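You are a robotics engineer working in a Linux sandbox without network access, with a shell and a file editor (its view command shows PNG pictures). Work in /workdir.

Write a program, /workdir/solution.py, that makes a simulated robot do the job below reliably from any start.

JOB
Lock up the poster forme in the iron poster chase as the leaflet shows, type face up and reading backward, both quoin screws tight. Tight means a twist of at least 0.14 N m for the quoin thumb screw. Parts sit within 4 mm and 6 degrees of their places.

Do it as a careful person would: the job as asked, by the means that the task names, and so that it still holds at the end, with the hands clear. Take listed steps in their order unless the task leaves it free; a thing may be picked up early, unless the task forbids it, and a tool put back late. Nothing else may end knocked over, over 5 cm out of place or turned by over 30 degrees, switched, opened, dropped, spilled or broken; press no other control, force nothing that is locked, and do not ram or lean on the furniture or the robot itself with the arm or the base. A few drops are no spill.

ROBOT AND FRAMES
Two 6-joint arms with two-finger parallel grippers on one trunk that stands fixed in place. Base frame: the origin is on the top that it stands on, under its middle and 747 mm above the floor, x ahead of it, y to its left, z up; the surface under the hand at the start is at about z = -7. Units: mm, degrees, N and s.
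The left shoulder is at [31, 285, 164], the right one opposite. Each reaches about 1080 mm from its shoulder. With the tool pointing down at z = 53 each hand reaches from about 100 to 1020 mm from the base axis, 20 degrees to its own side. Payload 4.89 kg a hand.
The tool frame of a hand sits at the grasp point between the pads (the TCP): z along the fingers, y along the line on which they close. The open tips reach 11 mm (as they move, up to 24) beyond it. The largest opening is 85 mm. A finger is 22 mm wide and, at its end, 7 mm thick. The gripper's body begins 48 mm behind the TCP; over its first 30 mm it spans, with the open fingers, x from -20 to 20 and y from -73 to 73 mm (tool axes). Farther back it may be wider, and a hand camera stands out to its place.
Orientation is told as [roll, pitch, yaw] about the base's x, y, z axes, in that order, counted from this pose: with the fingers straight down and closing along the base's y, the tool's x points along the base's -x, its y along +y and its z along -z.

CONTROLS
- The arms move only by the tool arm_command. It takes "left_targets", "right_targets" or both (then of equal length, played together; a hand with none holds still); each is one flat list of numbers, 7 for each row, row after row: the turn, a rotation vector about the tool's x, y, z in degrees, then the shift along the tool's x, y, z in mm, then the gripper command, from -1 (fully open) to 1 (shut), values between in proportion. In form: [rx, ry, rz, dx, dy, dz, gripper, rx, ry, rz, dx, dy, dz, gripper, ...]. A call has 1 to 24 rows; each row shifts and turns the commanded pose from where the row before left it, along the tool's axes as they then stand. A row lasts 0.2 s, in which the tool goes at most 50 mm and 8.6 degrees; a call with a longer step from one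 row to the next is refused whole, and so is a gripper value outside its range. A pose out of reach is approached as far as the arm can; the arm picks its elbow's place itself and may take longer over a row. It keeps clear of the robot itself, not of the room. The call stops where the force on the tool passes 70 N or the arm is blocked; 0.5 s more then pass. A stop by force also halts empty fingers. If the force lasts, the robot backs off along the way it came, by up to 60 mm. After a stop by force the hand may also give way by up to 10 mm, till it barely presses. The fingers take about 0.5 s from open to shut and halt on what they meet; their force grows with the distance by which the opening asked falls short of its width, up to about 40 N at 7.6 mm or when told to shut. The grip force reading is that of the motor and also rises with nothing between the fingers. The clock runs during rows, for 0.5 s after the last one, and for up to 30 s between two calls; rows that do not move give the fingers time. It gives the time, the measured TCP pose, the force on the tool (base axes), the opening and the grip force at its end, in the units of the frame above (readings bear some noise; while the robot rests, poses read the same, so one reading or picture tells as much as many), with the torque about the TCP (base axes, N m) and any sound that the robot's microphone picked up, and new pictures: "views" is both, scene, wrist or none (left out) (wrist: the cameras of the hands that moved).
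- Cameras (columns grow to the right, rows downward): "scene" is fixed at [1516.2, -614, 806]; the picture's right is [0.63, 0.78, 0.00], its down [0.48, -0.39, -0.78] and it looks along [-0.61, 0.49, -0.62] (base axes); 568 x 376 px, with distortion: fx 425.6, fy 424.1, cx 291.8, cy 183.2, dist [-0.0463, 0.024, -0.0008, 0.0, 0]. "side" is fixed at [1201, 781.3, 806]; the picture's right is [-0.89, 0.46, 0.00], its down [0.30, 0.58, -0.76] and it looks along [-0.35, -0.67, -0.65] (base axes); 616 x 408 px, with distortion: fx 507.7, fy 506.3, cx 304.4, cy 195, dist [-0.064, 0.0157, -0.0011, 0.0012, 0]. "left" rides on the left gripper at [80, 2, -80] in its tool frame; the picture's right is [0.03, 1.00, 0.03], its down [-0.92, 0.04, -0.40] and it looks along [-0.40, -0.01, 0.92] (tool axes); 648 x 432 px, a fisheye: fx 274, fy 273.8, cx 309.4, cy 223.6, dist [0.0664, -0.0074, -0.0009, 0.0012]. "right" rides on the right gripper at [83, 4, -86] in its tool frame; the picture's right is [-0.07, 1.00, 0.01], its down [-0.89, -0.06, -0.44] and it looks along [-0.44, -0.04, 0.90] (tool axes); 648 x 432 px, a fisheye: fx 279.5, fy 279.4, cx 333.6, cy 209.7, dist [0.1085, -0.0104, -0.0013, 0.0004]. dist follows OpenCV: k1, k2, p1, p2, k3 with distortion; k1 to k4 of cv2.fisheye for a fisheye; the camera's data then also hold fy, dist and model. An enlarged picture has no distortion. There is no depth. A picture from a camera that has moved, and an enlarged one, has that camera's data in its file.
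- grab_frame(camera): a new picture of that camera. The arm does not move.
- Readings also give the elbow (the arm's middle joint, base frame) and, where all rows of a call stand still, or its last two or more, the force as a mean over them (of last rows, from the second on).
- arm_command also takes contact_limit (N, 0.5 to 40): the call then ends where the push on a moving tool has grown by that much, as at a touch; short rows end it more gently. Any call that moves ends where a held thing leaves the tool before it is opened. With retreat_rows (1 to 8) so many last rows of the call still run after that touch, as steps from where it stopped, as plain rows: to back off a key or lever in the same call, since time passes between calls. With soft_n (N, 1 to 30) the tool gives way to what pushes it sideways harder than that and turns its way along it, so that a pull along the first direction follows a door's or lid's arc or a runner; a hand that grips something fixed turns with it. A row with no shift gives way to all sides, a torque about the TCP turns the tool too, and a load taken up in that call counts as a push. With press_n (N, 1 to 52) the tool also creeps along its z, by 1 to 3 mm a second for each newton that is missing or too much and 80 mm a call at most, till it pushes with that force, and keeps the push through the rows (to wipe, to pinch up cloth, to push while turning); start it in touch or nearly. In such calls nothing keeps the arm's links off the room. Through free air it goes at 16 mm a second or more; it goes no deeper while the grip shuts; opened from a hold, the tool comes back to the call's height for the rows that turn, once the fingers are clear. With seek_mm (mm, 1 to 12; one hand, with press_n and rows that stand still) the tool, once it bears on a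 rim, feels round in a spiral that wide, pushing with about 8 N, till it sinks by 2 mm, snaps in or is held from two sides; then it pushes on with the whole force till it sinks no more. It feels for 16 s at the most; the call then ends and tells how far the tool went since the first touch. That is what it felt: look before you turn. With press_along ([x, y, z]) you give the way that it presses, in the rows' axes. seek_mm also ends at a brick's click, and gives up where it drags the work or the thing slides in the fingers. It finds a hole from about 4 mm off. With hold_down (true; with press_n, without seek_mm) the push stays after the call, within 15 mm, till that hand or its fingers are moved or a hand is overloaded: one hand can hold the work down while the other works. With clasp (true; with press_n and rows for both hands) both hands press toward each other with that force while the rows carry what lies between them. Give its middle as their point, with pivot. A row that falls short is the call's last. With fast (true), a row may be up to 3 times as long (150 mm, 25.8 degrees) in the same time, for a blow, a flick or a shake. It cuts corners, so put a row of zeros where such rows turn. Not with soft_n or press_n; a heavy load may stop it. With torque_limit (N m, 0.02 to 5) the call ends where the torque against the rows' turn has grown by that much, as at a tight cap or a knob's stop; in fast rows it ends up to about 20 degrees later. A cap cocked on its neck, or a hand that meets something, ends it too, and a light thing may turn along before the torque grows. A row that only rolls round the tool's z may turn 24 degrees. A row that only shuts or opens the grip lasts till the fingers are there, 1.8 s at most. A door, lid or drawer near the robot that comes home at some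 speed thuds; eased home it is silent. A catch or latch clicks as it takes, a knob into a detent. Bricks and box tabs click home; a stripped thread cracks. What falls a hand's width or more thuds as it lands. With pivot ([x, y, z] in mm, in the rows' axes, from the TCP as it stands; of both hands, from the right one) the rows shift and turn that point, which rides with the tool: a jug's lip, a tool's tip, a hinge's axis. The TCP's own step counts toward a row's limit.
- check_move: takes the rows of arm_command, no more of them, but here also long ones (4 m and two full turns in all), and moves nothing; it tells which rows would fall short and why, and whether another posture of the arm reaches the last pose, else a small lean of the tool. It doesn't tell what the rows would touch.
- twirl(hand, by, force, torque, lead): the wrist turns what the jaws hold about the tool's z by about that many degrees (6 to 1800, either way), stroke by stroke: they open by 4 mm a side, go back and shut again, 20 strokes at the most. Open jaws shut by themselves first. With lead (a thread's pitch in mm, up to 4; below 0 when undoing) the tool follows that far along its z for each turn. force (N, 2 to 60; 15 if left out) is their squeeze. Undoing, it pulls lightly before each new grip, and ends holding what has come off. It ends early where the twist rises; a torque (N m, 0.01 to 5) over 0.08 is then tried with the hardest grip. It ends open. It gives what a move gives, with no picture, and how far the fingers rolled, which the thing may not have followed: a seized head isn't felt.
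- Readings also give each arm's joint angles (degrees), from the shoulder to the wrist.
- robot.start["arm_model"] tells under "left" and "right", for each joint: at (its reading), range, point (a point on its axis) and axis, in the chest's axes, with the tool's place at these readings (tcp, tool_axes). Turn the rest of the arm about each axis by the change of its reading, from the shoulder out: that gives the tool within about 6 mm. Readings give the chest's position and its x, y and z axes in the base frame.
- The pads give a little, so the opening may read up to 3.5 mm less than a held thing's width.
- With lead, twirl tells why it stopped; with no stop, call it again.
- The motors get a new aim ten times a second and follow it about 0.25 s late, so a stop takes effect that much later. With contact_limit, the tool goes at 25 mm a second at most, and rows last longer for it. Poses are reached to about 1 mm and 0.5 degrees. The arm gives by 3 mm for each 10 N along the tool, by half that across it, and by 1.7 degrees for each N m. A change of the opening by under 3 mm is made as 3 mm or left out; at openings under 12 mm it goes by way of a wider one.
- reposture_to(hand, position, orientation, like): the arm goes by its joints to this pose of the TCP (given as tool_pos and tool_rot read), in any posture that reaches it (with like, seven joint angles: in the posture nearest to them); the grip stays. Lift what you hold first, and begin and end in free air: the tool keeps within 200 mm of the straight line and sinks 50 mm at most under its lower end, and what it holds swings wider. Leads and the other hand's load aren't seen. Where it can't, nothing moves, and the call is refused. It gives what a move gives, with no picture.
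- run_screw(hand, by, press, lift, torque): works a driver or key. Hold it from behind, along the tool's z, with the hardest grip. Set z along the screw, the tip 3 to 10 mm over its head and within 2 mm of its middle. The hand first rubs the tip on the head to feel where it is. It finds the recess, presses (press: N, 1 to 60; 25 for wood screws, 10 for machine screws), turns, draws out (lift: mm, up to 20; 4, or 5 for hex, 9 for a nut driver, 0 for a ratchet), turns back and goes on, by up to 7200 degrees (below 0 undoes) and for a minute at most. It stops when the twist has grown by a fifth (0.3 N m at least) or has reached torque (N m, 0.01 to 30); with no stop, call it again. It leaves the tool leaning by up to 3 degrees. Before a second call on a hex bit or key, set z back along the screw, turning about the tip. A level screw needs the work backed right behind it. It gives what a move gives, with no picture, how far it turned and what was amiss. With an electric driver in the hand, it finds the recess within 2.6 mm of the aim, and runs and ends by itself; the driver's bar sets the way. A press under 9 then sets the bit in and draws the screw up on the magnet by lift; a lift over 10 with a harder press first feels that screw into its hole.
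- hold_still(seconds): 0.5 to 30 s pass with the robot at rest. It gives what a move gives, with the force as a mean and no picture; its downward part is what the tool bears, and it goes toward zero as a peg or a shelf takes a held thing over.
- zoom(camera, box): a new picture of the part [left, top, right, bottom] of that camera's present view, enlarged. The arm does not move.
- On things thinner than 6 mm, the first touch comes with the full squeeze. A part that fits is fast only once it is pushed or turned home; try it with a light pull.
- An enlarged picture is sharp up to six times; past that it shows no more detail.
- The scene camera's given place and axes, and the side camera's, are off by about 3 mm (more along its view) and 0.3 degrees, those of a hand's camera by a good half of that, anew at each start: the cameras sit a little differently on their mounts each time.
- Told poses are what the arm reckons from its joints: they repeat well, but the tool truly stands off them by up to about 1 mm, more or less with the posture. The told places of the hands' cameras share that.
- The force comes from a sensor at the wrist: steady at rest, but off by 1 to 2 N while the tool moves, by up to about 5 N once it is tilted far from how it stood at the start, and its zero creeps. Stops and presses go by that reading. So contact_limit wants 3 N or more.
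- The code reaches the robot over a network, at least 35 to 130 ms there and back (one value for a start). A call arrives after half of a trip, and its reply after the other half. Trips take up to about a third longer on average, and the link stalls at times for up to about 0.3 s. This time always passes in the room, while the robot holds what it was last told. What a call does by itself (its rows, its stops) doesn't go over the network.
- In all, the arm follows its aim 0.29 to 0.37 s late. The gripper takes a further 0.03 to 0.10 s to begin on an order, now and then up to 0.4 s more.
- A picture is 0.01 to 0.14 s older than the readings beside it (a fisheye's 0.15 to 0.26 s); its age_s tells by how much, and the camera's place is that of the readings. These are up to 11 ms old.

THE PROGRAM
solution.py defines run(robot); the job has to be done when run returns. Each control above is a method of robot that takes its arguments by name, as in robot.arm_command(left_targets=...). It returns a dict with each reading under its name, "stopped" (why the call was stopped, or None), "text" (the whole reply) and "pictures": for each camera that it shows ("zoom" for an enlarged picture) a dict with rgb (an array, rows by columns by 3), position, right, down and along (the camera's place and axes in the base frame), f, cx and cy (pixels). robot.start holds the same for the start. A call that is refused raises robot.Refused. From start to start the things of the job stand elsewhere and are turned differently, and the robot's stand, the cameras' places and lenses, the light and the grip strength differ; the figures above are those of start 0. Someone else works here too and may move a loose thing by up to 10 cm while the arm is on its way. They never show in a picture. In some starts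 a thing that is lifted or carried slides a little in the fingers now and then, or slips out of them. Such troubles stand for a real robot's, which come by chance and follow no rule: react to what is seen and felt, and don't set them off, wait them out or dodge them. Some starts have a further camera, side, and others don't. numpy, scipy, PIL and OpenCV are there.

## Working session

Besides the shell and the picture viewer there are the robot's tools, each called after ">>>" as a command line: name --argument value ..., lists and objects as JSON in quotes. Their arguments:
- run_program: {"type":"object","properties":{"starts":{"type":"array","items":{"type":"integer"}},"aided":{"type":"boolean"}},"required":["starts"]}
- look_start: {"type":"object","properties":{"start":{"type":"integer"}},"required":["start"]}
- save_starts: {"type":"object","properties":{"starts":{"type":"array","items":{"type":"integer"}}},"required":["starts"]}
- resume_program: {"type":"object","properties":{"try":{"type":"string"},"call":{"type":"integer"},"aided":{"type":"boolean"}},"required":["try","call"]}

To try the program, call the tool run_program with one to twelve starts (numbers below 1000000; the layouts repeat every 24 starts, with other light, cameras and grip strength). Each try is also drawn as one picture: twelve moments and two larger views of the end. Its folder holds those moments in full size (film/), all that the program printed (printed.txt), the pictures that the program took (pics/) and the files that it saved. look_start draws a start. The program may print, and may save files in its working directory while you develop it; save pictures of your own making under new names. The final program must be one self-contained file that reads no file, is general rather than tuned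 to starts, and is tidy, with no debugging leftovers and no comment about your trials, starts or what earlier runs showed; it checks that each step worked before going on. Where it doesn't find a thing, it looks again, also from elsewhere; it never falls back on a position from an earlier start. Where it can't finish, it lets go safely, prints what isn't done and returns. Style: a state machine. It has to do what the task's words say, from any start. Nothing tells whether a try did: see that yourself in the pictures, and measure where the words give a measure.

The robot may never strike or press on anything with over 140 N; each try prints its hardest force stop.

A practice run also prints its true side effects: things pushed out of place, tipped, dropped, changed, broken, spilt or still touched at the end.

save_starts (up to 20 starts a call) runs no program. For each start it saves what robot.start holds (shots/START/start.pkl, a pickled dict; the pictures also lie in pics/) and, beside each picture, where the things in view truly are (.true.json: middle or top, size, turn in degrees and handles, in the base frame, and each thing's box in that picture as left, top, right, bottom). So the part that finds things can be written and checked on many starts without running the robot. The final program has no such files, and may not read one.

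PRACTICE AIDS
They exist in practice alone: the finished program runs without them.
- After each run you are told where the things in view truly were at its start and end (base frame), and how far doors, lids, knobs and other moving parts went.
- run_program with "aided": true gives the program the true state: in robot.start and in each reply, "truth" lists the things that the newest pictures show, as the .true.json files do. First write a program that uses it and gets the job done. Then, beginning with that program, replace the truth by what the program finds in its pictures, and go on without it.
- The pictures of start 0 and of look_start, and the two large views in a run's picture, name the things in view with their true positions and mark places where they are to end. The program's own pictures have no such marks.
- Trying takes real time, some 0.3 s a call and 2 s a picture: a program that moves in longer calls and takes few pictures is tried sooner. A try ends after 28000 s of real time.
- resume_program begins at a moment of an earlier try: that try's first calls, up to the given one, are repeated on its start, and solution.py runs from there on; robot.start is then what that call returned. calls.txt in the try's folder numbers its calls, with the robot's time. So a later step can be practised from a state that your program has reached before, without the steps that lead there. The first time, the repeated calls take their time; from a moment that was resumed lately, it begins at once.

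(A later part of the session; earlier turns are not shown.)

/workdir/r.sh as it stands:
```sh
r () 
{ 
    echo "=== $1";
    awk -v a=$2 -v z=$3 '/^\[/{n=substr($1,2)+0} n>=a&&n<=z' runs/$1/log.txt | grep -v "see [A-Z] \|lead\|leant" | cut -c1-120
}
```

```bash
cd /workdir && cat src/60_grasps.py
```

```text
# ----------------------------------------------------------------------------
# Choosing grasps, and where to put a part down to take it anew
# ----------------------------------------------------------------------------
HOVER, PAD_DEPTH, FINGER_GAP, SHALLOW, DRAG = 40.0, 9.0, 16.0, 6.5, 6.5
DETOUR = 300.0  # the cost of putting a part down and taking it anew


@dataclass(eq=False)
class Grasp:
    """The tool's pose in a part's frame when the jaws are shut on it."""
    pose: np.ndarray
    width: float
    cost: float
    lean: tuple = (0, 0, 0)

    @property
    def squared(self):
        """The grasp once the jaws have turned the part square to them."""
        pads = shift(Z * (tip_reach(self.width) - PAD_DEPTH))
        return Grasp(self.pose @ pads @ turn(self.lean) @ inverse(pads), self.width, self.cost)


def bite(width, tip, tilt=0.0, flip=0.0):
    """The tool over the origin, closing along y, with its lowest corner at the height `tip`."""
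    angle = np.radians(abs(tilt))
    height = tip + PAD_DEPTH * np.cos(angle) + FINGER_WIDTH / 2 * np.sin(angle)
    return shift(Z * height) @ turn(Y * tilt) @ turn(Z * flip) @ DOWN @ shift(Z * (PAD_DEPTH - tip_reach(width)))


def head_grasps(part, yaws, tilts):
    """Grasps across a screw's head; the tilts count from its axis."""
    width, middle = part.shape.size[0], part.shape.solids[0].pose[:3, 3]
    jaws = DOWN @ shift(Z * (3.5 - tip_reach(width)))
    return [Grasp(flat(*middle, yaw) @ turn(Y * tilt) @ turn(Z * flip) @ jaws, width, abs(tilt))
            for yaw, tilt, flip in itertools.product(yaws, tilts, (0, 180))]


def tip_corners(opening):
    return np.vstack([box.points(1e3) for box in fingers(opening)[::2]])


def screw_grasps(part, rest):
    """The grasps across a screw's head that come from above, raised where the tips would touch the bench."""
    grasps = []
    for grasp in head_grasps(part, range(0, 180, 15), range(-180, 180, 10)):
        tool = rest @ grasp.pose
        if abs(tool[2, 1]) < 0.3 and tool[2, 2] < -0.45:
            rise = max(2.5 - carry(tool, tip_corners(grasp.width + 8))[:, 2].min(), 0)
            cost = 100 * (1 + tool[2, 2] + abs(tool[2, 1])) + 4 * rise
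            grasps.append(Grasp(inverse(rest) @ shift(Z * rise) @ tool, grasp.width, cost))
    return grasps


def carrying_grasps(part, rest):
    """The ways to take a part squarely when it lies on one of its faces."""
    if part.kind == "screw":
        return screw_grasps(part, rest)
    box, grasps = part.boxes(np.eye(4))[0], []
    size, middle = np.abs(rest[:3, :3] @ (2 * box.half)), carry(rest, box.pose[:3, 3])
    tips = [2.5, 6.0]
    for yaw in (0, 90):
        length, width = size[1::-1] if yaw == 90 else size[:2]
        endwise = abs(toward(yaw + 90) @ rest[:3, 2]) > 0.5
        if width > 60:
            continue
        offsets = np.linspace(-1, 1, 7) * (length / 2 - 10) if length > 60 else [0] if length < 28 else [0, -8, 8]
        for offset, tilt, flip, tip in itertools.product(offsets, range(-55, 56, 11), (0, 180), tips):
            if not (endwise and part.kind == "quoin" and abs(offset) < 25):
                pose = inverse(rest) @ flat(*middle[:2], 0, yaw) @ shift(X * offset) @ bite(width, tip, tilt, flip)
                grasps.append(Grasp(pose, width, abs(tilt) / 2 + abs(offset) + 8 * (tip - tips[0])))
    return grasps


def leaning_grasps(part, rest):
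    """Grasps whose jaws come down a little askew, for a narrow part that no hand can take squarely."""
    grasps = []
    for grasp, angle in itertools.product(carrying_grasps(part, rest)[::2], (-12, -6, 6, 12)):
        if grasp.width < 22 and part.kind != "screw":
            tool, pads = rest @ grasp.pose, shift(Z * (tip_reach(grasp.width) - PAD_DEPTH))
            lean, rise = angle * np.cross(tool[:3, 1], Z) @ tool[:3, :3], np.radians(abs(angle)) * (grasp.width / 2 + 11)
            pose = inverse(rest) @ shift(Z * rise) @ tool @ pads @ turn(-lean) @ inverse(pads)
            grasps.append(Grasp(pose, grasp.width, grasp.cost + 4 * abs(angle), lean))
    return grasps


def passing_holds(part, rest, arms):
    """A sample of the ways to take a part on one face that also let it stand upright."""
    grasps = [grasp for grasp in carrying_grasps(part, rest) if grasp.pose[2, 2] < -0.55 and abs(grasp.pose[2, 1]) < 0.05]
    return thinned(sorted(((grasp.cost, arm, grasp, None) for grasp in grasps for arm in arms), key=first), 30)


@dataclass
class Setting:
    """How a part goes into the chase: the grasps that suit, and the poses at which it is let go."""
    grasps: list
    poses: list
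    nudges: tuple = ((0, 0),)  # shifts to try in turn if it doesn't go down
    slid: bool = False
    drop: float = 0.0

    @staticmethod
    def of(part, bench):
        """Most parts are slid along their row in the jaws, a finger's room off, to be pushed across it later.

        The last two sticks have no such room and are let go just over it; a quoin is held by its boss.
        """
        (_, width, height), scale = 2 * part.shape.solids[0].half, bench.scale
        tilts, offsets, yaws, spins, tip = (0, -9, 9, -18, 18, -27, 27), (0, -12, 12), (0,), (0, 180), 2.5
        nudges, slid, drop, start = ((0, 0), (2.5, 0), (6, 0)), True, 0.0, [2.5, -FINGER_GAP, 0]
        if part.kind in GLYPHS:
            offsets, spins = (0, -5, 5), (0, 180) if part.kind == "I" else (0,)
        elif part.kind == "quoin":
            width, tip, slid, start = 2 * scale * BOSS_RADIUS, height + 1.2, False, 0 * X
            tilts, offsets, yaws = (0, -6, 6), (0,), (0, 90)
            nudges = ((0, 0), (0, -0.9), (0, 0.9), (-1, 0), (1, 0))
        elif part.kind == "screw":
            grasps = head_grasps(part, range(0, 180, 30), (0, -15, 15, -30, 30, -45, 45, -55, 55))
            return Setting(grasps, [part.place @ turn(Z * spin) for spin in range(0, 360, 20)])
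        elif part in map(first, bench.locks()):
            tip, slid = height - SHALLOW, False
            drop = scale * TYPE_HIGH + 1.2 - tip
            nudges, start = ((0, 0), (0, -2)), [3.5, -3, drop] if part.kind == "beech stick" else [0, -5.5, drop]
        grasps = [Grasp(turn(Z * yaw) @ shift(X * offset) @ bite(width, tip, tilt, flip), width,
                        abs(tilt) + abs(offset) + yaw / 6)
                  for yaw, offset, tilt, flip in itertools.product(yaws, offsets, tilts, (0, 180))]
        return Setting(grasps, [part.place @ flat(*start, spin) for spin in spins], nudges, slid, drop)


@dataclass
class Move:
    """One hand takes a part to a pose: its place, given a setting, or else a stage. With no goal it keeps it."""
    arm: Arm
    part: Part
    grasp: Grasp
    goal: np.ndarray
    cost: float = 0.0
    setting: Setting = None


class Planner:
    def __init__(self, rig):
        self.rig, self.bench = rig, rig.bench
        self.reached = {}
        self.failed = []  # poses of the tool at which a part could not be taken

    def in_reach(self, part, pose):
        """Whether a hand could take the part at this pose if no other part were in the way."""
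        key = part.kind, pose.tobytes()
        if key not in self.reached:
            rest = Part(part.kind, part.shape, pose).rest
            grasps = carrying_grasps(part, rest) + leaning_grasps(part, rest)
            self.reached[key] = any(self.costs(arm, part, [pose], grasps, 8, 8, self.bench.parts).min() < np.inf
                                    for arm in self.rig.arms)
        return self.reached[key]

    def costs(self, arm, part, poses, grasps, spare=6.0, margin=6.0, without=()):
        """For each pose of the part and each grasp, how awkward it is; infinite where it can't be."""
        space, table = self.rig.space(arm, [part, *without]), np.full((len(poses), len(grasps)), np.inf)
        for width in {grasp.width for grasp in grasps}:
            which = [index for index, grasp in enumerate(grasps) if grasp.width == width]
            tools = (np.array(poses)[:, None] @ np.array([grasps[index].pose for index in which])).reshape(-1, 4, 4)
            postures, costs = arm.linkage.postures(tools), np.full(len(tools), np.inf)
            room = space.arm_room(postures, width + 16)
            free = room > margin
            room[free] = np.minimum(room[free], space.arm_room(postures[free] + [0, 0, HOVER, 0, 0, 0], width + 35))
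            free = room > margin
            if free.any():
                space.floor -= 10
                tips = space.tip_room(tools[free], [*fingers(width), *fingers(width + spare)])
                space.floor += 10
                lowest = tools[free, 2] @ np.insert(tip_corners(width), 3, 1, 1).T
                tips[lowest.min(1) < space.floor + 1.5] = 0
                strain = 2 * np.maximum(18 - room[free], 0) + 3 * np.maximum(5 - tips, 0)
                costs[free] = np.where(tips > 0.2, strain + awkwardness(postures[free]), np.inf)
            failures = sum(norm(((tools - tool) * [60, 60, 60, 1]).reshape(-1, 16)) < 25 for tool in self.failed)
            table[:, which] = np.where(failures < 2, costs + 60 * failures, np.inf).reshape(len(poses), -1)
        return table + [grasp.cost for grasp in grasps]

    def holds(self, part, poses, grasps, spare=6.0, margin=6.0):
        """Each way to hold the part at one of the poses, as cost, arm, grasp and pose, the best first."""
        found = []
        for arm in self.rig.arms:
            table = self.costs(arm, part, poses, grasps, spare, margin)
            found += [(column.min(), arm, grasp, poses[column.argmin()])
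                      for grasp, column in zip(grasps, table.T) if column.min() < np.inf]
        return sorted(found, key=first)

    def first_holds(self, part):
        """A sample of the ways to take a part where it lies."""
        return thinned(self.holds(part, [part.pose], carrying_grasps(part, part.rest))
                       or self.holds(part, [part.pose], leaning_grasps(part, part.rest)), 30)

    def best_holds(self, part, poses, holds):
        """For each pose, the least cost among the holds, and which hold has it."""
        table = np.full((len(poses), len(holds)), np.inf)
        for arm in self.rig.arms:
            which = [index for index, hold in enumerate(holds) if hold[1] is arm]
            if which and len(poses):
                table[:, which] = self.costs(arm, part, poses, [holds[index][2].squared for index in which], 14, 10)
        table += [hold[0] for hold in holds]
        return table.min(1), table.argmin(1)

    def stages(self, part, rest, shun):
        """Free poses on the bench or in the chase for a part on one face, in batches, those on its way first."""
        bench = self.bench
        spots = carry(bench.chase, lattice(np.arange(-520, 521, 26), np.arange(-260, 201, 26), [0]).reshape(-1, 3))
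        spots[:, 2] = bench.ground(spots)
        yaws = heading(bench.chase[:, 0]) + np.arange(0, 360, 15)
        poses = flats(*spots.T, yaws[:, None]).reshape(-1, 4, 4) @ rest
        levels, hull = poses[:, 2, 3] - rest[2, 3], part.shape.hull
        cores = placed_balls(poses, np.insert(Box(hull.pose, hull.half * 0.6).points(25), 3, 0, 1))[..., :3]
        free = (bench.supports(cores) & (np.abs(bench.ground(cores) - levels[:, None]) < 1)).all(1)
        for level in set(np.rint(levels[free])):
            on_it = free & (np.rint(levels) == level)
            low = [box for box in bench.low([part]) if box.points(1e4)[:, 2].max() > level + 1.5]
            space = Space(None, [TRUNK, *BASES, *bench.tall(), *shun], low, level - 30, None)
            free[on_it] = space.tip_room(poses[on_it], [hull], 14) > 9
        poses = poses[free]
        detour = norm(poses[:, :3, 3] - part.middle) + 1.3 * norm(poses[:, :3, 3] - part.place[:3, 3])
        detour += 60 * np.random.default_rng().random(len(poses)) + 8 * levels[free]
        return np.array_split(poses[np.argsort(detour)], len(poses) // 200 + 1)

    def stage(self, part, rest, starts, onward=(), cost=0.0, shun=()):
        """The move that takes a part by one of the first holds to a stage where one of the onward ones suits."""
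        for batch in self.stages(part, rest, shun):
            there, which = self.best_holds(part, batch, starts)
            batch, there, which = (values[there < np.inf] for values in (batch, there, which))
            total = there + (self.best_holds(part, batch, onward)[0] if onward else 0)
            if (total < np.inf).any():
                _, arm, grasp, _ = starts[which[total.argmin()]]
                return Move(arm, part, grasp, batch[total.argmin()], cost + total.min())
        return None

    def move_toward(self, part, ends, setting=None):
        """The first move on a part's way into one of the holds; None if no hand can take it."""
        grasps = [grasp for grasp in dict.fromkeys(end[2] for end in ends) if abs((part.pose @ grasp.pose)[2, 1]) < 0.05]
        starts = {start[1:3]: start[0] for start in self.holds(part, [part.pose], grasps)}
        direct = [Move(arm, part, grasp, goal, cost + starts[arm, grasp], setting)
                  for cost, arm, grasp, goal in ends if (arm, grasp) in starts]
        if direct:
            return min(direct, key=lambda move: move.cost)
        starts = self.first_holds(part)
        if not starts:
            return None
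        upright, *others = part.rests()
        arms = {end[1] for end in ends}
        plans = [(upright, thinned(ends, 12))]
        if setting or arms.isdisjoint(start[1] for start in starts):
            plans += [(upright, passing_holds(part, upright, arms))]
        if setting:
            plans += [(upright, []), *((rest, passing_holds(part, rest, self.rig.arms)) for rest in others)]
        moves = (self.stage(part, rest, starts, onward, DETOUR * count)
                 for count, (rest, onward) in enumerate(plans, 1) if onward or rest is upright)
        return next(filter(None, moves), None)

    def lay_down(self, arm):
        """A move that frees a hand of what it holds, or None."""
        part = arm.held
        held = [(0.0, arm, Grasp(inverse(arm.hold), arm.gripped, 0.0), None)]
        moves = (self.stage(part, shift(Z * height) @ rest, held, shun=shun)
                 for rest in part.rests() for height in (0, 4, 8) for shun in ([self.bench.plate], []))
        return next(filter(None, moves), None)

    def clear_away(self, part, shun=()):
        """A move that takes a part to the open bench, off the boxes to shun; None if there is none."""
        holds = self.first_holds(part)
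        return self.stage(part, part.rest, holds, shun=[self.bench.plate, *shun]) if holds else None

    def make_room(self, part):
        """A move that takes the nearest of the loose parts round this one away, or None."""
        def distance(other):
            return part.hull.distance(other.hull.points(10)).min()

        others = [other for other in self.bench.loose([part]) if distance(other) < 110 and other.kind != "screw"]
        moves = (self.clear_away(other, [part.hull.grown(130)]) for other in sorted(others, key=distance))
        return next(filter(None, moves), None)

    def next_move(self, part):
        """The move that brings a part nearer to its place, or None if no hand can take it."""
        setting = Setting.of(part, self.bench)
        ends = self.holds(part, setting.poses, setting.grasps, 3.5)
        if not ends:
            raise Setback(f"no hand can get the {part.kind} to its place")
        return self.move_toward(part, ends, setting)

    def push(self, part, way):
        """The best way to push a part in the chase home, as arm, first pose, opening and stroke; None if none."""
        bench, offers = self.bench, []
        bed, wall, body = bench.chase[2, 3], bench.scale * LOW, part.shape.solids[0].at(part.pose)
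        frame = flat(*body.pose[:2, 3], bed, heading(way))
        outline, (depth, breadth, _) = carry(inverse(frame), body.points(5)), np.abs(frame.T @ part.place)[:3, :3] @ body.half
        home = carry(inverse(frame), part.place[:3, 3])[0] - depth
        styles = [(90, opening, tip, cost) for opening in (0, 32)
                  for tip, cost in ((2.5, 10), (wall - 3.2, 20), (wall + 1.2, 25)) if tip < 2 * body.half[2] - 2]
        styles += [(0, 50, 2.0, 0)] * (part.kind not in GLYPHS)
        for aside in breadth * np.array([0, -0.3, 0.3, -0.65, 0.65]):
            for (yaw, opening, tip, cost), tilt, flip in itertools.product(styles, range(-24, 25, 8), (0, 180)):
                pose = flat(0, aside, 0, yaw) @ bite(opening, tip, tilt, flip)
                points = carry(pose, np.vstack([box.points(2) for box in fingers(opening)]))
                front, low_front = (points[points[:, 2] < top, 0].max() for top in (part.shape.size[2], 2 * body.half[2]))
                back = outline[np.abs(outline[:, 1] - aside) < np.ptp(points[:, 1]) / 2 + 3, 0].min()
                poses = np.array([frame @ shift(X * (x - front - 2)) @ pose for x in np.linspace(back, home, 3)])
                for arm in self.rig.arms:
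                    space = self.rig.space(arm, [part])
                    room = space.arm_room(arm.linkage.postures([*poses, shift(Z * HOVER) @ poses[0]]), 60).min()
                    if room > 5 and space.tip_room(poses, fingers(opening)).min() > 0.8:
                        strain = cost + opening / 20 + abs(tilt) + 2 * max(15 - room, 0) + 2 * (front - low_front)
                        strain += norm((arm.linkage.postures(poses)[0] - arm.posture) * EFFORT) / 50
                        offers.append((strain, arm, poses[0], opening, home - back + 2 + front - low_front))
            if offers:
                return min(offers, key=first)[1:]
        return None

    def drag(self, part, way):
        """The best way to draw a part off the wall with the finger tips on its top, as arm and pose; None if none."""
        spot = part.middle + 2 * way + Z * part.shape.hull.half[2]
        offers = []
        for arm, tilt, flip in itertools.product(self.rig.arms, range(-24, 25, 8), (0, 180)):
            pose = flat(*spot, heading(way) + 90) @ bite(0, 0, tilt, flip)
            space, poses = self.rig.space(arm, [part]), [pose, shift(way * DRAG) @ pose, shift(Z * HOVER) @ pose]
            if space.arm_room(arm.linkage.postures(poses), 60).min() > 5 and space.tip_room(poses, fingers(0)).min() > 0:
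                offers.append((abs(tilt), arm, pose))
        return min(offers, key=first)[1:] if offers else None


def spread_out(total, count):
    """Indices of the first few entries of a ranked list, and of a sample of the rest."""
    return np.unique(np.minimum(np.arange(count) + np.linspace(0, 1, count) ** 3 * max(total - count, 0), total - 1)
                     .astype(int))


def thinned(holds, count):
    """A sample of each arm's ranked holds."""
    kept = []
    for arm in dict.fromkeys(hold[1] for hold in holds):
        own = [hold for hold in holds if hold[1] is arm]
        kept += [own[index] for index in spread_out(len(own), count)]
    return kept
```

```bash
cd /workdir && cat src/70_skills.py
```

```text
# ----------------------------------------------------------------------------
# Handling a part: taking it, putting it down, pushing it, screwing it tight
# ----------------------------------------------------------------------------
TIGHT, TWIST = 0.14, 0.22


class Hands:
    def __init__(self, planner):
        self.planner, self.rig, self.bench = planner, planner.rig, planner.bench

    def look_at(self, arm, part, play=5.0):
        """Find a part closely from where the hand is; if it isn't where it was, it is forgotten."""
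        view = self.rig.look(arm, surroundings(part, part.pose))
        if self.bench.shows(view, part) and not self.bench.confirm([view], part, play):
            raise Setback(f"the {part.name} is not where it was")

    def pick(self, arm, part, grasp):
        self.rig.go(arm, shift(Z * HOVER) @ part.pose @ grasp.pose, min(grasp.width + 35, WIDE))
        expected = part.pose
        self.look_at(arm, part)
        if norm(turn_between(expected, part.pose)) > 30:
            raise Setback(f"the {part.name} lies the other way round", 0.3)
        spare = next((spare for spare in ((10, 7, 5) if any(grasp.lean) else (18, 12, 8, 5))
                      if self.planner.costs(arm, part, [part.pose], [grasp], spare + 1, 2)[0, 0] < np.inf), None)
        if spare is None:
            raise Setback(f"there is no room round the {part.name}")
        tool = part.pose @ grasp.pose
        arm.asked = grasp.width + spare
        arm.settle(shift(Z * (np.ptp(part.hull.points(1e3)[:, 2]) + 6)) @ tool, 0.7)
        if arm.feel_to(tool, 5, 4):
            raise Setback(f"the fingers met something beside the {part.name}")
        arm.grip(grasp.width + 3)
        arm.grip(grasp.width - 10)
        print('  grip',f([grasp.width,arm.opening,arm.read('finger_force')]),'err',f(arm.pose[:3,3]-tool[:3,3]),'F',f(arm.force),'lean',f(norm(np.array(grasp.lean,float)),0))#D
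        if not -4.5 < arm.opening - grasp.width < 2 + norm(np.array(grasp.lean)) / 6:
            raise Setback(f"the jaws did not shut on the {part.name}")
        arm.held, arm.hold = part, inverse(arm.pose) @ tool @ inverse(grasp.squared.pose)
        arm.gripped, part.home = min(arm.opening, grasp.width), False
        arm.slide(Z * HOVER, 14)
        self.study_hold(arm)

    def study_hold(self, arm):
        """See how the part lies in the jaws."""
        part, pads = arm.held, shift(Z * (tip_reach(arm.opening) - PAD_DEPTH))
        view = self.rig.look(arm, surroundings(part, arm.pose @ arm.hold), at_load=True)
        shape, tries = part.shape.at(inverse(pads) @ arm.hold), []
        overhangs = norm(shape.hull.pose[:3, 3]) > 22
        guesses = [(1, 0.08, 0), (3, 0, 0), (7, 0, 0)] + [(7, -0.05, -16), (7, -0.05, 16)] * bool(overhangs)
        for play, bonus, pitch in guesses:
            moved = arm.pose @ pads @ turn(Y * pitch)
            rough, fine = dict(x=play, z=0.8 * play), dict(x=0.7, y=0.7)
            if overhangs:
                rough.update(ry=1.3 * play)
            if part.kind != "screw":
                fine.update(ry=1, rx=1, rz=1.5)
            for spans in (rough, fine):
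                moved, _, support = fit([view], shape, moved, spans)
            tries.append((support + bonus, inverse(arm.pose) @ moved @ inverse(pads) @ arm.hold))
        dump('hold',view,part,arm.pose@pads,inverse(pads)@arm.hold); before=arm.hold#D
        support, hold = max(tries, key=first)
        d=inverse(pads)@hold@inverse(before)@pads; print('  hold',f(d[:3,3]),'r',f(turn_between(np.eye(4),d)),f([t[0] for t in tries],2))#D
        if support < 0.4:
            raise Setback(f"the {part.name} lies askew in the jaws")
        arm.hold = hold

    def let_go(self, arm, spare=5.0):
        part, arm.held = arm.held, None
        part.pose = self.bench.settled(part, arm.pose @ arm.hold)
        arm.grip(arm.opening + spare)
        arm.slide(Z * HOVER, 10)

    def carry_over(self, arm, goal, height=HOVER):
        """Bring the held part over a pose, allowing for how it lies in the jaws."""
        above = shift(Z * height) @ goal
        self.rig.go(arm, above @ inverse(arm.hold))
        self.study_hold(arm)
        self.rig.make_sure_of_room(arm, [above, goal] @ inverse(arm.hold))
        arm.settle(above @ inverse(arm.hold))

    def lower(self, arm, goal, beyond=3.0):
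        """Lower the held part until it bears; returns how far it stayed over its goal."""
        def height():
            return (arm.pose @ arm.hold)[2, 3] - goal[2, 3]

        if not arm.feel_to(shift(Z * 3) @ goal @ inverse(arm.hold), 4, 4):
            arm.feel(Z * -(height() + beyond), 3, 1.2)
        print('  lowered',f(height()),'off',f(carry(inverse(goal),(arm.pose@arm.hold)[:3,3])),'F',f(arm.force))#D
        return height()

    def put_aside(self, move):
        self.carry_over(move.arm, move.goal)
        height = self.lower(move.arm, move.goal)
        if height > 13:
            raise Setback(f"something is in the way of the {move.part.name}")
        self.let_go(move.arm, 12)
        if height > 6:
            self.look_at(move.arm, move.part)

    def put_in(self, move):
        arm, part, setting = move.arm, move.part, move.setting
        for nudge in setting.nudges:
            goal = shift(part.place[:3, :2] @ nudge) @ move.goal
            self.carry_over(arm, goal, HOVER - setting.drop)
            if not (arm.feel_to(goal @ inverse(arm.hold)) if setting.drop else self.lower(arm, goal) > 5):
                break
            arm.slide(Z * 20)
        else:
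            raise Setback(f"the {part.name} does not go down into the chase")
        if setting.slid:
            arm.slide(Z * 1.0)
            arm.feel(part.place[:3, 0] * -(5 + nudge[0]), 3, 1.0)
            print('  slid',f(carry(inverse(part.place),(arm.pose@arm.hold)[:3,3])),'F',f(arm.force))#D
        self.let_go(arm)
        self.look_at(arm, part, 3)

    def seat(self, move):
        """Stand a screw in its boss, where it sinks as far as the thread."""
        arm, part = move.arm, move.part
        self.carry_over(arm, move.goal, 14)
        if self.lower(arm, move.goal, 10) > -5:
            arm.play([arm.pose] * 3, press_n=4, seek_mm=3, press_along=(-arm.pose[2, :3]).tolist())
        sunk = carry(inverse(part.place), (arm.pose @ arm.hold)[:3, 3])
        print('  sunk',f(sunk))#D
        if not -11 < sunk[2] < -4.5 or norm(sunk[:2]) > 6:
            raise Setback("the screw did not enter its hole")
        self.let_go(arm, 12)
        part.pose = part.place @ shift(Z * -self.bench.scale * FREE_DEPTH)
        self.look_at(arm, part, 3)

    def tighten(self, part, quoin):
        """Slide a quoin home by its screw, run the screw down, and try it with more than the twist asked for."""
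        for tilts in ((0,), (-2.5, 2.5)):
            holds = self.planner.holds(part, [part.pose], head_grasps(part, range(0, 180, 15), tilts), margin=1)
            if holds:
                break
        else:
            raise Setback("no hand can get over the screw")
        _, arm, grasp, _ = holds[0]
        self.rig.go(arm, shift(Z * HOVER) @ part.pose @ grasp.pose, grasp.width + 25)
        self.look_at(arm, part, 3)
        aim, start = part.pose @ grasp.pose, part.pose
        arm.asked = grasp.width + 10
        arm.settle(shift(Z * 16) @ aim)
        if arm.feel_to(aim):
            raise Setback("the fingers met something beside the screw")
        way = quoin.place[:3, 0] * (quoin.place[:3, 0] @ (quoin.place - start)[:3, 3])
        if norm(way) > 2:
            arm.grip(grasp.width - 10)
            arm.feel(way, 6, 1.0)
            arm.grip(grasp.width + 10)
            start = shift(way) @ start
        quoin.pose = quoin.place
        for count in range(1, 7):
            reply = arm.call("twirl", hand=arm.name, by=720, torque=TWIST, lead=self.bench.scale * PITCH)
            print('  twirl',reply['stopped'],reply.get('fingers rolled'),f((arm.pose-aim)[:3,3]),arm.opening)#D
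            depth = min(2 * PITCH * count, STEM + (start - part.place)[2, 3] / self.bench.scale)
            part.pose = shift(Z * -self.bench.scale * depth) @ start
            arm.asked = grasp.width + 10
            arm.slide((part.pose @ grasp.pose - arm.pose)[:3, 3])
            if reply["stopped"] and self.bears_twist(arm, grasp.width):
                part.pose, part.home = shift(Z * (part.place[2, 3] - self.bench.scale * STEM - start[2, 3])) @ start, True
                break
        arm.slide(Z * HOVER)
        if not part.home:
            raise Setback("the screw does not come tight")

    def bears_twist(self, arm, width):
        """Whether the screw between the jaws resists a twist safely over the one that counts as tight."""
        def twist():
            return np.mean([arm.call("hold_still", seconds=0.5)[f"{arm.name}_moment"][2] for _ in range(2)])

        slack, found = twist(), 0.0
        arm.grip(width - 10)
        for _ in range(14 * (arm.opening > width - 4.5)):
            arm.play([arm.pose @ turn(Z * 1.0)])
            found = twist() - slack
            print('  twist',f(found,3),f(arm.posture[5]),arm.opening)#D
            if found > (TIGHT + TWIST) / 2:
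                break
        arm.grip(width + 10)
        return found > (TIGHT + TWIST) / 2

    def push(self, part, way, short, arm, pose, opening, length):
        """Push a part in the chase until it bears, or until it is `short` of its place."""
        self.rig.go(arm, shift(Z * HOVER) @ pose, opening)
        arm.settle(shift(Z * 24) @ pose, 0.6)
        if arm.feel_to(pose, 4, 3):
            raise Setback(f"the fingers met something behind the {part.name}")
        start = arm.pose
        touched = arm.feel(way * (length - short if short else length + 3), 6, 1.6)
        print('  pushed',touched,'open',opening,f([length,way@(arm.pose-start)[:3,3]]),'F',f(arm.force))#D
        part.pose = shift(way * (way @ (part.place - part.pose)[:3, 3] - short)) @ part.pose
        part.home = touched or not short
        arm.slide(way * -min(way @ (arm.pose - start)[:3, 3], 7), 4)
        arm.slide(Z * HOVER)
        arm.grip(60)
        self.look_at(arm, part, 3)

    def drag(self, part, way, arm, pose):
        """Draw a part a little way with the finger tips on its top."""
        self.rig.go(arm, shift(Z * HOVER) @ pose, 0.0)
        arm.settle(shift(Z * 12) @ pose, 0.6)
        arm.feel(Z * -17, 3, 1.0)
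        arm.feel(way * DRAG, 12, 1.5)
        print('  dragged',f((arm.pose-pose)[:3,3]),'F',f(arm.force))#D
        part.pose = shift(way * DRAG / 2) @ part.pose
        arm.slide(Z * HOVER)
        arm.grip(60)
        self.look_at(arm, part)

    def sweep(self, stroke):
        """Make a stroke with the rake or the shut fingers; where the part has gone is then to be seen."""
        arm, part, start = stroke.arm, stroke.part, stroke.start
        if arm.held:
            rake = start @ arm.hold
            self.carry_over(arm, rake)
            start = rake @ inverse(arm.hold)
        else:
            self.rig.go(arm, shift(Z * HOVER) @ start, 0.0)
        expected = part.middle
        self.look_at(arm, part)
        start = shift(part.middle - expected) @ start
        if arm.feel_to(start, 3, 4):
            raise Setback(f"something is in the way beside the {part.name}")
        arm.feel(stroke.way, 10, 5)
        print('  swept',part.kind,arm.name,arm.held and arm.held.kind,f([stroke.gain,norm(stroke.way)],0),'err',f(arm.pose[:3,3]-start[:3,3]-stroke.way),'to',f([*stroke.end[:2,3],heading(stroke.end[:,0])],0))#D
        arm.slide(unit(stroke.way) * -6, 4)
        part.pose = stroke.end
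        part.forget()
        arm.slide(Z * HOVER)
```

```bash
cd /workdir && cat src/80_job.py
```

```text
# ----------------------------------------------------------------------------
# The job, as a state machine
# ----------------------------------------------------------------------------
HALFWAY = 7
PATIENCE, TOLL = 18.0, 0.08  # for each step of the leaflet, and what each state takes of it


class State(Enum):
    GET_BEARINGS = auto()
    MEASURE_CHASE = auto()
    SURVEY = auto()
    CHOOSE = auto()
    SEARCH = auto()
    RAKE = auto()
    PLAN = auto()
    FETCH = auto()
    DELIVER = auto()
    PUSH = auto()
    TIGHTEN = auto()
    INSPECT = auto()
    RECOVER = auto()
    LEAVE = auto()
    END = auto()


class Job:
    """Each state is the method of its name, which returns the next state."""

    def __init__(self, robot):
        self.bench = Bench()
        self.rig = Rig(robot, self.bench)
        self.planner = Planner(self.rig)
        self.raking = Raking(self.planner)
        self.hands = Hands(self.planner)
        self.wide, self.searched = [], []
        self.part, self.move = None, None
        self.inspected = None
        self.margin = 8.0
        self.raking_from = 1  # the step from which parts are brought into reach ahead of their turn
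        self.spent, self.plans = Counter(), Counter()

    def run(self, state=State.GET_BEARINGS):
        while state is not State.END:
            self.spent[self.bench.step] += TOLL
            if self.spent[self.bench.step] > PATIENCE:
                state = State.LEAVE
            note(self,state)#D
            try:
                state = getattr(self, state.name.lower())()
            except Setback as setback:
                print(f"Setback: {setback}.")
                self.spent[self.bench.step] += setback.weight
                state = State.RECOVER

    @property
    def busy_arm(self):
        return next((arm for arm in self.rig.arms if arm.held), None)

    def get_bearings(self):
        """Find the chase and the cards from afar, with the hands raised."""
        bench, rig = self.bench, self.rig
        for arm in rig.arms:
            arm.slide(Z * max(430 - arm.pose[2, 3], 30), 40)
        afar = [View(rig.arms[0].call("grab_frame", camera=name)["pictures"][name]) for name in rig.fixed]
        self.wide += [*afar, *(rig.look_around(arm) for arm in rig.arms)]
        for view in self.wide[-2 - len(afar):]:
            bench.chase, bench.scale, support = find_chase(view, (100, -800), (1200, 800), 7, 5)
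            print('chase',support)#D
            if support > 0.7:
                break
        else:
            raise Setback("the chase is not in sight")
        bench.cards = find_cards(self.wide, bench.chase, bench.top)
        if len(bench.cards) < 2 and self.spent[bench.step] < 2:
            raise Setback("a card may be out of sight")
        return State.MEASURE_CHASE

    def feel_bed(self, arm):
        """The height of the chase's bed by this arm's readings, or None if it can't get there."""
        spots = lattice((-55, -20, 20, 55), (-50, -10, 30), range(0, 360, 30)).reshape(-1, 3)
        poses = self.bench.chase @ flats(*spots.T[:2], tip_reach(0), spots[:, 2]) @ DOWN
        space = self.rig.space(arm)
        rooms = np.min([space.arm_room(arm.linkage.postures(shift(Z * z) @ poses), 0) for z in (-5, 45)], 0)
        if rooms.max() < 4:
            return None
        effort = norm((arm.linkage.postures(poses) - arm.posture) * EFFORT)
        arm.asked = 0.0
        self.rig.go(arm, shift(Z * 45) @ poses[np.argmax(np.minimum(rooms, 25) - effort / 100)])
        arm.slide(Z * -20)
        if not arm.feel(Z * -50, 3):
            raise Setback("the chase's bed was not felt")
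        arm.slide(Z * 3)
        arm.feel(Z * -8, 3, 0.7)
        height = arm.pose[2, 3] - tip_reach(0)
        print('bed',arm.name,round(height,2),arm.force,round(self.bench.chase[2,3],1))#D
        arm.slide(Z * 50)
        arm.asked = WIDE
        return height

    def measure_chase(self):
        """Look at the empty chase from all sides and touch it; that also sets the hands' cameras right."""
        bench, views, heights = self.bench, [], {}
        for arm in self.rig.arms:
            own = []
            for distance in (290, 210, 210, 210):
                own += filter(None, [self.rig.visit(bench.chase[:3, 3], 150, distance, [arm], own)])
            if own and not views:
                spans = dict(x=14, y=14, z=12, rz=2)
                bench.chase = fit(own, CHASE.scaled(bench.scale), bench.chase, spans)[0]
            height = self.feel_bed(arm) if own else None
            if height is not None:
                heights[arm] = height
            views += own
        if not heights:
            raise Setback("the chase is out of reach")
        bench.chase[2, 3] = next(iter(heights.values()))
        offsets = {arm: Z * (heights.get(arm, bench.chase[2, 3]) - bench.chase[2, 3]) for arm in self.rig.arms}
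        bench.chase, bench.scale, support, hands = calibrate(views, bench.chase, bench.scale, offsets)
        print('calibrated',round(support,2),round(bench.scale,3),[h[1].round(1) for h in hands.values()])#D
        if support < 0.7:
            raise Setback("the chase was not seen well")
        for arm, (correction, offset) in hands.items():
            arm.correction, arm.offset = correction, offset
        bench.cards = max(find_cards(self.wide, bench.chase, bench.top), bench.cards, key=len)
        bench.lay_out()
        return State.SURVEY

    def survey(self):
        """Find all the loose parts from above; those that seem toppled are left for a closer look."""
        bench, views = self.bench, []
        for spot in ((400, -60), (0, -150), (-400, -40)):
            views += filter(None, [self.rig.visit(carry(bench.chase, [*spot, 0]), 270, 420)])
        corners = Box.between([-700, -420, 0], [700, 330, 0]).at(bench.chase).points(1e4)
        identify(Chart(views, corners.min(0), corners.max(0), 2), bench.parts, bench.top, bench.low(), ("screw", "block"))
        bench.note_extent()
        for part in bench.loose():
            if part.pose[2, 2] < 0.9:
                part.forget()
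        return State.CHOOSE

    def choose(self):
        """Decide what the first step of the leaflet that is still open needs."""
        bench = self.bench
        self.part = next((part for part in bench.steps if part.pose is None), None)
        if self.part:
            return State.SEARCH
        if self.busy_arm:
            return State.RAKE
        locks = {quoin: (stick, screw) for stick, quoin, screw in bench.locks()}
        for quoin, (_, screw) in locks.items():
            screw.place[:2, 3] = (quoin.pose if quoin.near_place(15, 6) else quoin.place)[:2, 3]
        for bench.step, self.part in enumerate(bench.steps):
            part = self.part
            stick, screw = locks.get(part, (None, None))
            slack = 6 if part.kind == "screw" else 3.3 if part.home or part in map(first, locks.values()) else 2.5
            if part.near_place(slack, 3):
                continue
            if screw and screw.near_place(6, 3) and part.near_place(15, 6):
                screw.home = False
                continue
            if part.kind in ("quoin", "screw") and self.inspected != part.kind:
                return State.INSPECT
            if stick and not stick.home:
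                self.part = stick
                return State.PUSH
            if part.kind not in ("quoin", "screw") and part.near_place(WITHIN_A_PUSH, 8):
                return State.PUSH
            return State.RAKE if self.wanted_nearer() else State.PLAN
        self.part = next((screw for _, screw in locks.values() if not screw.home), None)
        if self.part:
            return State.TIGHTEN
        return State.LEAVE if self.inspected == "all" else State.INSPECT

    def wanted_nearer(self):
        """The parts out of reach that are needed now or in this half of the forme."""
        bench = self.bench
        needed = bench.steps[bench.step:HALFWAY if bench.step < HALFWAY else None]
        needed = needed if bench.step >= self.raking_from else needed[:1]
        handy = Counter(part.kind for part in bench.loose() if self.planner.in_reach(part, part.pose))
        lacking = Counter(part.kind for part in needed) - handy
        return [part for part in bench.loose() if part.kind in lacking and not self.planner.in_reach(part, part.pose)]

    def search(self):
        """Look for a lost part: round the spot where it was last seen, and then all over the bench."""
        bench, part = self.bench, self.part
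        spots = [carry(bench.chase, [x, y, 0]) for y in (-200, 70) for x in (0, -240, -480, 240, 480)]
        if part.last_seen is not None:
            spots = sorted([part.last_seen, *spots], key=lambda spot: norm(spot - part.last_seen))
        for spot in spots:
            centre, views = np.array([*spot[:2], bench.top]), []
            for _ in range(1 + (spot is part.last_seen)):
                views += filter(None, [self.rig.visit(centre, 190, 290, shun=[*views, *self.searched])])
            self.searched += views
            if views:
                bench.take_stock(views, centre, [arm.held for arm in self.rig.arms])
            if part.pose is not None:
                self.searched.clear()
                print('  found',f([*part.pose[:3,3],heading(part.pose[:,0])],0),f(part.pose[2,2],2))#D
                return State.CHOOSE
        raise Setback(f"the {part.name} was not found", 7)

    def rake(self):
        """Bring parts into reach, one stroke at a time; get a rake if the fingers won't do."""
        arm, wanted = self.busy_arm, self.wanted_nearer()
        if arm:
            far = [part for part in self.bench.loose([arm.held, *wanted]) if not self.planner.in_reach(part, part.pose)]
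            for part in (*wanted, *far):
                strokes = (self.raking.stroke(arm, part, arm.held, arm.hold, self.margin - less) for less in (0, 2))
                stroke = next(filter(None, strokes), None)
                if stroke and (part in wanted or stroke.gain > 35):
                    return self.sweep(stroke)
            return self.free_hand(arm)
        nudges = [stroke for part in wanted for stroke in self.raking.nudges(part)]
        for stroke in nudges:
            if self.planner.in_reach(stroke.part, stroke.end):
                return self.sweep(stroke)
        pressing = self.bench.step >= len(self.bench.steps) - 6 or any(part.kind == self.part.kind for part in wanted)
        for self.margin, gain in ((8.0, 14.0), (3.0, 0.0))[:1 + pressing]:
            moves = itertools.chain((self.raking.next_move(part, self.margin, gain) for part in wanted),
                                    map(self.planner.make_room, wanted * pressing))
            self.move = next(filter(None, moves), None)
            if self.move:
                return State.FETCH
        if not pressing:
            self.raking_from = self.bench.step + 1
            return State.CHOOSE
        if not nudges:
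            raise Setback(f"the {wanted[0].name} is out of reach", 7)
        return self.sweep(nudges[0])

    def sweep(self, stroke):
        self.hands.sweep(stroke)
        return State.CHOOSE

    def free_hand(self, arm):
        self.move = self.planner.lay_down(arm)
        if self.move is None:
            raise Setback(f"there is nowhere to put the {arm.held.name} down")
        return State.DELIVER

    def plan(self):
        """Find the next move of the part, or of its twin if that is easier; failing that, make room round it."""
        part, others = self.part, self.bench.loose([self.part])
        for stray in (other for other in others if self.bench.plate.distance(other.middle) < -3):
            self.move = self.planner.clear_away(stray)
            if self.move:
                return State.FETCH
        self.move = self.planner.next_move(part)
        for twin in (other for other in others if other.kind == part.kind and not self.bench.in_chase(part.middle)):
            part.pose, twin.pose = twin.pose, part.pose
            move = self.planner.next_move(part)
            if move and (self.move is None or move.cost < self.move.cost):
                self.move = move
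            else:
                part.pose, twin.pose = twin.pose, part.pose
        self.plans[part] += 1
        if self.move is None or (self.plans[part] > 3 and self.move.cost > 2 * DETOUR):
            self.move = self.planner.make_room(part) or self.move
        if self.move:
            return State.FETCH
        self.planner.reached[part.kind, part.pose.tobytes()] = False
        raise Setback(f"no hand can take the {part.name}")

    def fetch(self):
        print(' ',self.move.part.kind,self.move.arm.name,f([self.move.cost,self.move.grasp.cost],0),'in' if self.move.setting else 'rake' if self.move.goal is None else 'stage')#D
        self.planner.failed.append(self.move.part.pose @ self.move.grasp.pose)
        self.hands.pick(self.move.arm, self.move.part, self.move.grasp)
        self.planner.failed.clear()
        return State.CHOOSE if self.move.goal is None else State.DELIVER

    def deliver(self):
        if not self.move.setting:
            self.hands.put_aside(self.move)
        elif self.move.part.kind == "screw":
            self.hands.seat(self.move)
        else:
            self.hands.put_in(self.move)
        return State.CHOOSE

    def push(self):
        """Push the part across its row or along it; the side stick leaves the foot quoin some room at first."""
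        part, ((_, foot_quoin, _), (side_stick, _, _)) = self.part, self.bench.locks()
        x, y, _ = carry(inverse(part.place), part.pose[:3, 3])
        along = abs(x) > max(1.5, -y)
        way = -np.sign(x) * part.place[:3, 0] if along else part.place[:3, 1]
        short = (0.1 if along else 0 if foot_quoin.near_place(4, 6) else 1.8) * (part is side_stick)
        offer = self.planner.push(part, way)
        if offer:
            self.hands.push(part, way, short, *offer)
            part.home &= not along
        elif part.near_place(3.3, 3):
            part.home = True
        else:
            offer = self.planner.drag(part, way)
            if offer is None:
                return State.PLAN
            self.hands.drag(part, way, *offer)
        return State.CHOOSE

    def tighten(self):
        self.hands.tighten(self.part, next(quoin for _, quoin, screw in self.bench.locks() if screw is self.part))
        self.inspected = None
        return State.CHOOSE

    def inspect(self):
        """Check all that lies in the chase."""
        bench, views = self.bench, []
        for _ in range(2):
            views += filter(None, [self.rig.visit(bench.chase[:3, 3], 120, 200, shun=views)])
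        for part in bench.lying():
            if bench.in_chase(part.middle):
                bench.confirm(views, part, 3)
        self.inspected = self.part.kind if self.part else "all"
        return State.CHOOSE

    def recover(self):
        """Lift the hands clear, and put down what they hold."""
        for arm in self.rig.arms:
            if not arm.held and arm.asked < arm.opening - 3:
                arm.grip(arm.opening + 6)
            if arm.pose[2, 3] < self.bench.top + 75:
                arm.slide(Z * HOVER)
        if not self.bench.parts:
            return State.GET_BEARINGS
        if not self.bench.lying():
            return State.SURVEY
        self.inspected = None
        return self.free_hand(self.busy_arm) if self.busy_arm else State.CHOOSE

    def leave(self):
        """Let go, take the hands away, and tell what is not done."""
        for arm in sorted(self.rig.arms, key=lambda one: one.pose[2, 3]):
            with suppress(Setback):
                if arm.held:
                    arm.feel(Z * (self.bench.top - arm.pose[2, 3]), 3, 4)
                    self.hands.let_go(arm, 12)
                elif arm.asked < arm.opening - 3:
                    arm.grip(arm.opening + 6)
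                arm.slide(Z * HOVER)
                self.rig.go(arm, arm.linkage.poses(PARKED)[0], WIDE)
        undone = [f"the {part.name} is not in its place" for part in self.bench.steps if not part.near_place(4, 6)]
        undone += ["a screw is not tight" for part in self.bench.steps if part.kind == "screw" and not part.home]
        if not self.bench.steps:
            undone = ["the chase was not found"]
        print(f"Not done: {'; '.join(undone)}." if undone else "The forme is locked up.")
        say(f"Not done: {undone[0]}" if undone else "locked", {k:round(v) for k,v in self.spent.items() if v>2})#D
        return State.END


def run(robot):
    Job(robot).run()
```

```bash
cd /workdir && source r.sh; r 029_start125 700 850; r 029_start134 660 790
```

```text
=== 029_start125
[722] PUSH beech stick t 1297.0
  pushed True open 0 7.2 7.6 F 0.1 1.4 0.0
  see beech stick 0.87 moved 0.1 0.1 -0.5 at 0.1 -4.2
[733] PUSH beech stick t 1318.2
  pushed False open 0 6.3 8.6 F 1.7 0.7 0.0
  see beech stick 0.84 moved 0.1 -0.0 -0.5 at 0.0 -0.1
[744] PLAN side stick t 1335.7
  side stick left 678 126 stage
  see side stick 0.82 moved -0.4 0.5 0.1 at 90.3 -200.3
  grip 15.4 15.2 64.8 err 0.3 0.4 0.4 F -5.6 2.7 -4.8 lean 0
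  hold 0.6 -0.0 -0.2 r -0.0 -0.4 0.2 0.98 0.90 0.90 0.60 0.68
  hold 0.2 0.0 -0.3 r -0.0 -0.1 -0.0 0.97 0.89 0.89 0.53 0.77
  lowered 0.7 off -0.4 0.3 0.7 F -4.5 1.4 -3.2
[765] PLAN side stick t 1367.8
  side stick left 38 9 in
  see side stick 0.83 moved 0.4 -0.4 0.0 at -0.9 -150.3
  grip 15.4 15.2 70.5 err -0.2 0.0 -0.1 F -0.6 1.0 -0.3 lean 0
  hold -0.1 0.3 0.5 r -0.1 0.3 0.1 0.92 0.82 0.75
  hold -0.1 0.1 -0.2 r -0.0 -0.1 0.0 0.89 0.81 0.79
  see side stick 0.53 moved -0.8 -3.9 0.5 at 1.4 -1.5
[788] INSPECT quoin t 1396.6
  see beech stick 0.85 moved -0.1 1.0 -0.0 at 0.8 0.3
  see rule 0.90 moved 0.4 -0.5 0.1 at 0.0 -0.5
  see beech stick 0.81 moved 0.1 0.1 0.0 at 0.1 -0.2
  see side stick 0.54 moved 1.6 -1.1 -0.3 at -0.2 -0.5
[794] PLAN quoin t 1402.8
  quoin right 38 6 in
  see quoin 0.88 moved -0.0 0.1 -0.0 at -383.5 44.1
  grip 14.4 14.4 70.1 err -0.1 -0.0 -0.2 F -0.4 -0.2 1.4 lean 0
  hold 0.0 -0.1 0.0 r -0.2 -0.3 -0.0 0.92 0.84 0.84
  hold 0.6 -0.4 -0.1 r 0.3 -0.7 -0.1 0.86 0.78 0.78
  lowered 0.4 off 0.2 0.3 0.4 F 0.7 0.1 -1.6
  see quoin 0.82 moved 0.6 -0.5 -0.2 at -0.2 -0.3
[815] PUSH side stick t 1437.4
Setback: the fingers met something behind the side stick.
[821] RECOVER side stick t 1451.7
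[822] INSPECT quoin t 1453.3
  see beech stick 0.92 moved -0.2 0.0 0.0 at 0.8 0.5
  see rule 0.92 moved -0.0 0.1 -0.0 at 0.1 -0.5
  see beech stick 0.90 moved 0.1 -0.0 -0.1 at 0.1 -0.3
  see side stick 0.53 moved 0.2 0.5 0.4 at -0.4 -1.0
  see quoin 0.92 moved 0.6 0.5 0.1 at 0.3 -0.9
[828] PUSH side stick t 1459.3
Setback: the fingers met something behind the side stick.
[831] RECOVER side stick t 1465.8
[832] INSPECT quoin t 1467.5
  see beech stick 0.92 moved -0.0 0.1 0.0 at 0.9 0.5
  see rule 0.91 moved -0.0 0.0 -0.0 at 0.1 -0.5
  see beech stick 0.89 moved -0.0 0.1 0.0 at 0.2 -0.3
  see side stick 0.52 moved 0.1 -0.0 -0.0 at -0.5 -1.0
  see quoin 0.93 moved -0.0 0.1 -0.0 at 0.4 -0.8
[838] PUSH side stick t 1473.5
Setback: the fingers met something behind the side stick.
[842] RECOVER side stick t 1481.1
[843] INSPECT quoin t 1482.7
  see beech stick 0.92 moved -0.0 -0.1 0.0 at 0.8 0.5
  see rule 0.91 moved -0.0 -0.2 0.0 at -0.0 -0.5
  see beech stick 0.89 moved 0.0 -0.1 0.0 at 0.0 -0.3
  see side stick 0.53 moved -0.1 -0.2 -0.0 at -0.4 -0.8
  see quoin 0.91 moved 0.0 -0.1 0.0 at 0.3 -0.9
[849] PUSH side stick t 1488.7
Setback: the fingers met something behind the side stick.
=== 029_start134
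[661] PUSH beech stick t 1006.3
  pushed True open 0 5.6 4.9 F -0.1 0.8 -0.7
  see beech stick 0.58 moved 0.4 0.4 0.1 at 0.4 -3.4
[673] PUSH beech stick t 1026.8
  pushed False open 32 5.4 7.4 F 4.2 0.0 -0.8
  see beech stick 0.61 moved 0.6 0.1 -0.4 at 0.5 -0.5
[684] PLAN side stick t 1042.4
  side stick right 33 9 in
  see side stick 0.87 moved -0.8 0.3 -0.2 at 0.0 293.4
  grip 15.9 16.1 84.4 err -0.0 -0.3 -0.3 F 0.6 -0.4 -0.9 lean 0
  hold 0.1 0.7 -1.0 r -0.1 -0.1 -0.0 0.93 0.84 0.54
  hold -0.2 -0.5 0.7 r 0.1 0.0 -0.1 0.90 0.73 0.71
  see side stick 0.49 moved 0.8 -3.7 -0.5 at -1.6 -1.9
[706] INSPECT quoin t 1071.2
  see beech stick 0.81 moved -1.3 -0.4 -0.2 at 0.2 0.2
  see rule 0.83 moved 1.0 -0.2 -0.4 at 0.4 -0.6
  see beech stick 0.86 moved -0.1 -0.3 0.1 at 0.1 -0.4
  see side stick 0.48 moved -2.7 -2.0 0.7 at 1.0 0.2
[712] PLAN quoin t 1076.6
  quoin right 45 0 in
  see quoin 0.87 moved 2.0 0.1 -0.2 at -438.3 130.5
  grip 14.9 14.9 89.1 err 0.2 -0.2 0.0 F 0.4 -0.4 -0.9 lean 0
  hold 0.6 0.5 -1.2 r 0.3 -0.5 0.1 0.93 0.84 0.84
  !! 723 stopped in row 10 (right hand): the held thing left the tool; the commanded pose is now the measured one
Setback: the quoin has slipped out of the jaws.
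[723] RECOVER quoin t 1095.3
[723] SEARCH quoin t 1095.3
  found 743 -412 -5 -41 1.00
[729] INSPECT quoin t 1100.7
  see beech stick 0.81 moved 0.3 -0.0 0.0 at 0.2 -0.1
  see rule 0.83 moved 0.0 -0.0 0.2 at 0.4 -0.6
  see beech stick 0.87 moved 0.1 -0.0 0.0 at 0.1 -0.6
  see side stick 0.46 moved 0.0 0.1 0.1 at 1.0 0.1
[735] PLAN quoin t 1109.0
  quoin right 24 0 in
  see quoin 0.88 moved 1.3 0.5 0.0 at -340.7 69.2
  grip 14.9 14.9 82.2 err 0.4 0.0 -0.9 F -0.6 0.0 -0.2 lean 0
  hold 0.9 0.5 -1.2 r 0.3 -0.5 0.1 0.93 0.85 0.85
  hold -0.0 0.5 -0.2 r 0.7 0.4 -0.4 0.83 0.75 0.75
  lowered 1.6 off -0.2 -0.7 1.6 F 0.2 0.2 -2.8
  see quoin 0.88 moved -0.5 0.6 -0.3 at 0.3 -0.2
[757] PUSH side stick t 1141.9
Setback: the fingers met something behind the side stick.
[761] RECOVER side stick t 1150.0
[762] INSPECT quoin t 1151.6
  see beech stick 0.77 moved -0.6 0.0 -0.0 at 0.2 0.5
  see rule 0.84 moved -0.3 0.1 0.2 at 0.5 -0.3
  see beech stick 0.91 moved -0.4 0.1 -0.1 at 0.2 -0.1
  see side stick 0.50 moved -0.1 0.1 0.1 at 1.1 0.0
  see quoin 0.89 moved 0.4 -0.7 -0.1 at -0.3 -0.7
[768] PUSH side stick t 1159.5
Setback: the fingers met something behind the side stick.
[771] RECOVER side stick t 1166.1
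[772] INSPECT quoin t 1167.5
  see beech stick 0.76 moved 0.6 -0.1 -0.0 at 0.2 -0.1
  see rule 0.85 moved 0.2 -0.0 -0.1 at 0.5 -0.5
  see beech stick 0.79 moved 2.3 -0.1 -0.4 at 0.2 -2.4
  see side stick 0.46 moved 0.1 -0.0 -0.1 at 1.0 0.0
  see quoin 0.91 moved 0.4 -0.0 0.1 at -0.3 -1.0
[778] PUSH side stick t 1172.9
Setback: the fingers met something behind the side stick.
[782] RECOVER side stick t 1180.2
[783] INSPECT quoin t 1181.6
  see beech stick 0.79 moved -0.4 0.1 0.0 at 0.2 0.4
  see rule 0.86 moved 0.1 -0.0 0.1 at 0.5 -0.6
  see beech stick 0.90 moved -2.1 0.0 0.5 at 0.1 -0.3
  see side stick 0.50 moved -0.1 -0.1 -0.0 at 1.2 0.1
  see quoin 0.88 moved -0.2 -0.1 0.0 at -0.4 -0.8
[789] PUSH side stick t 1187.0
Setback: the fingers met something behind the side stick.
```

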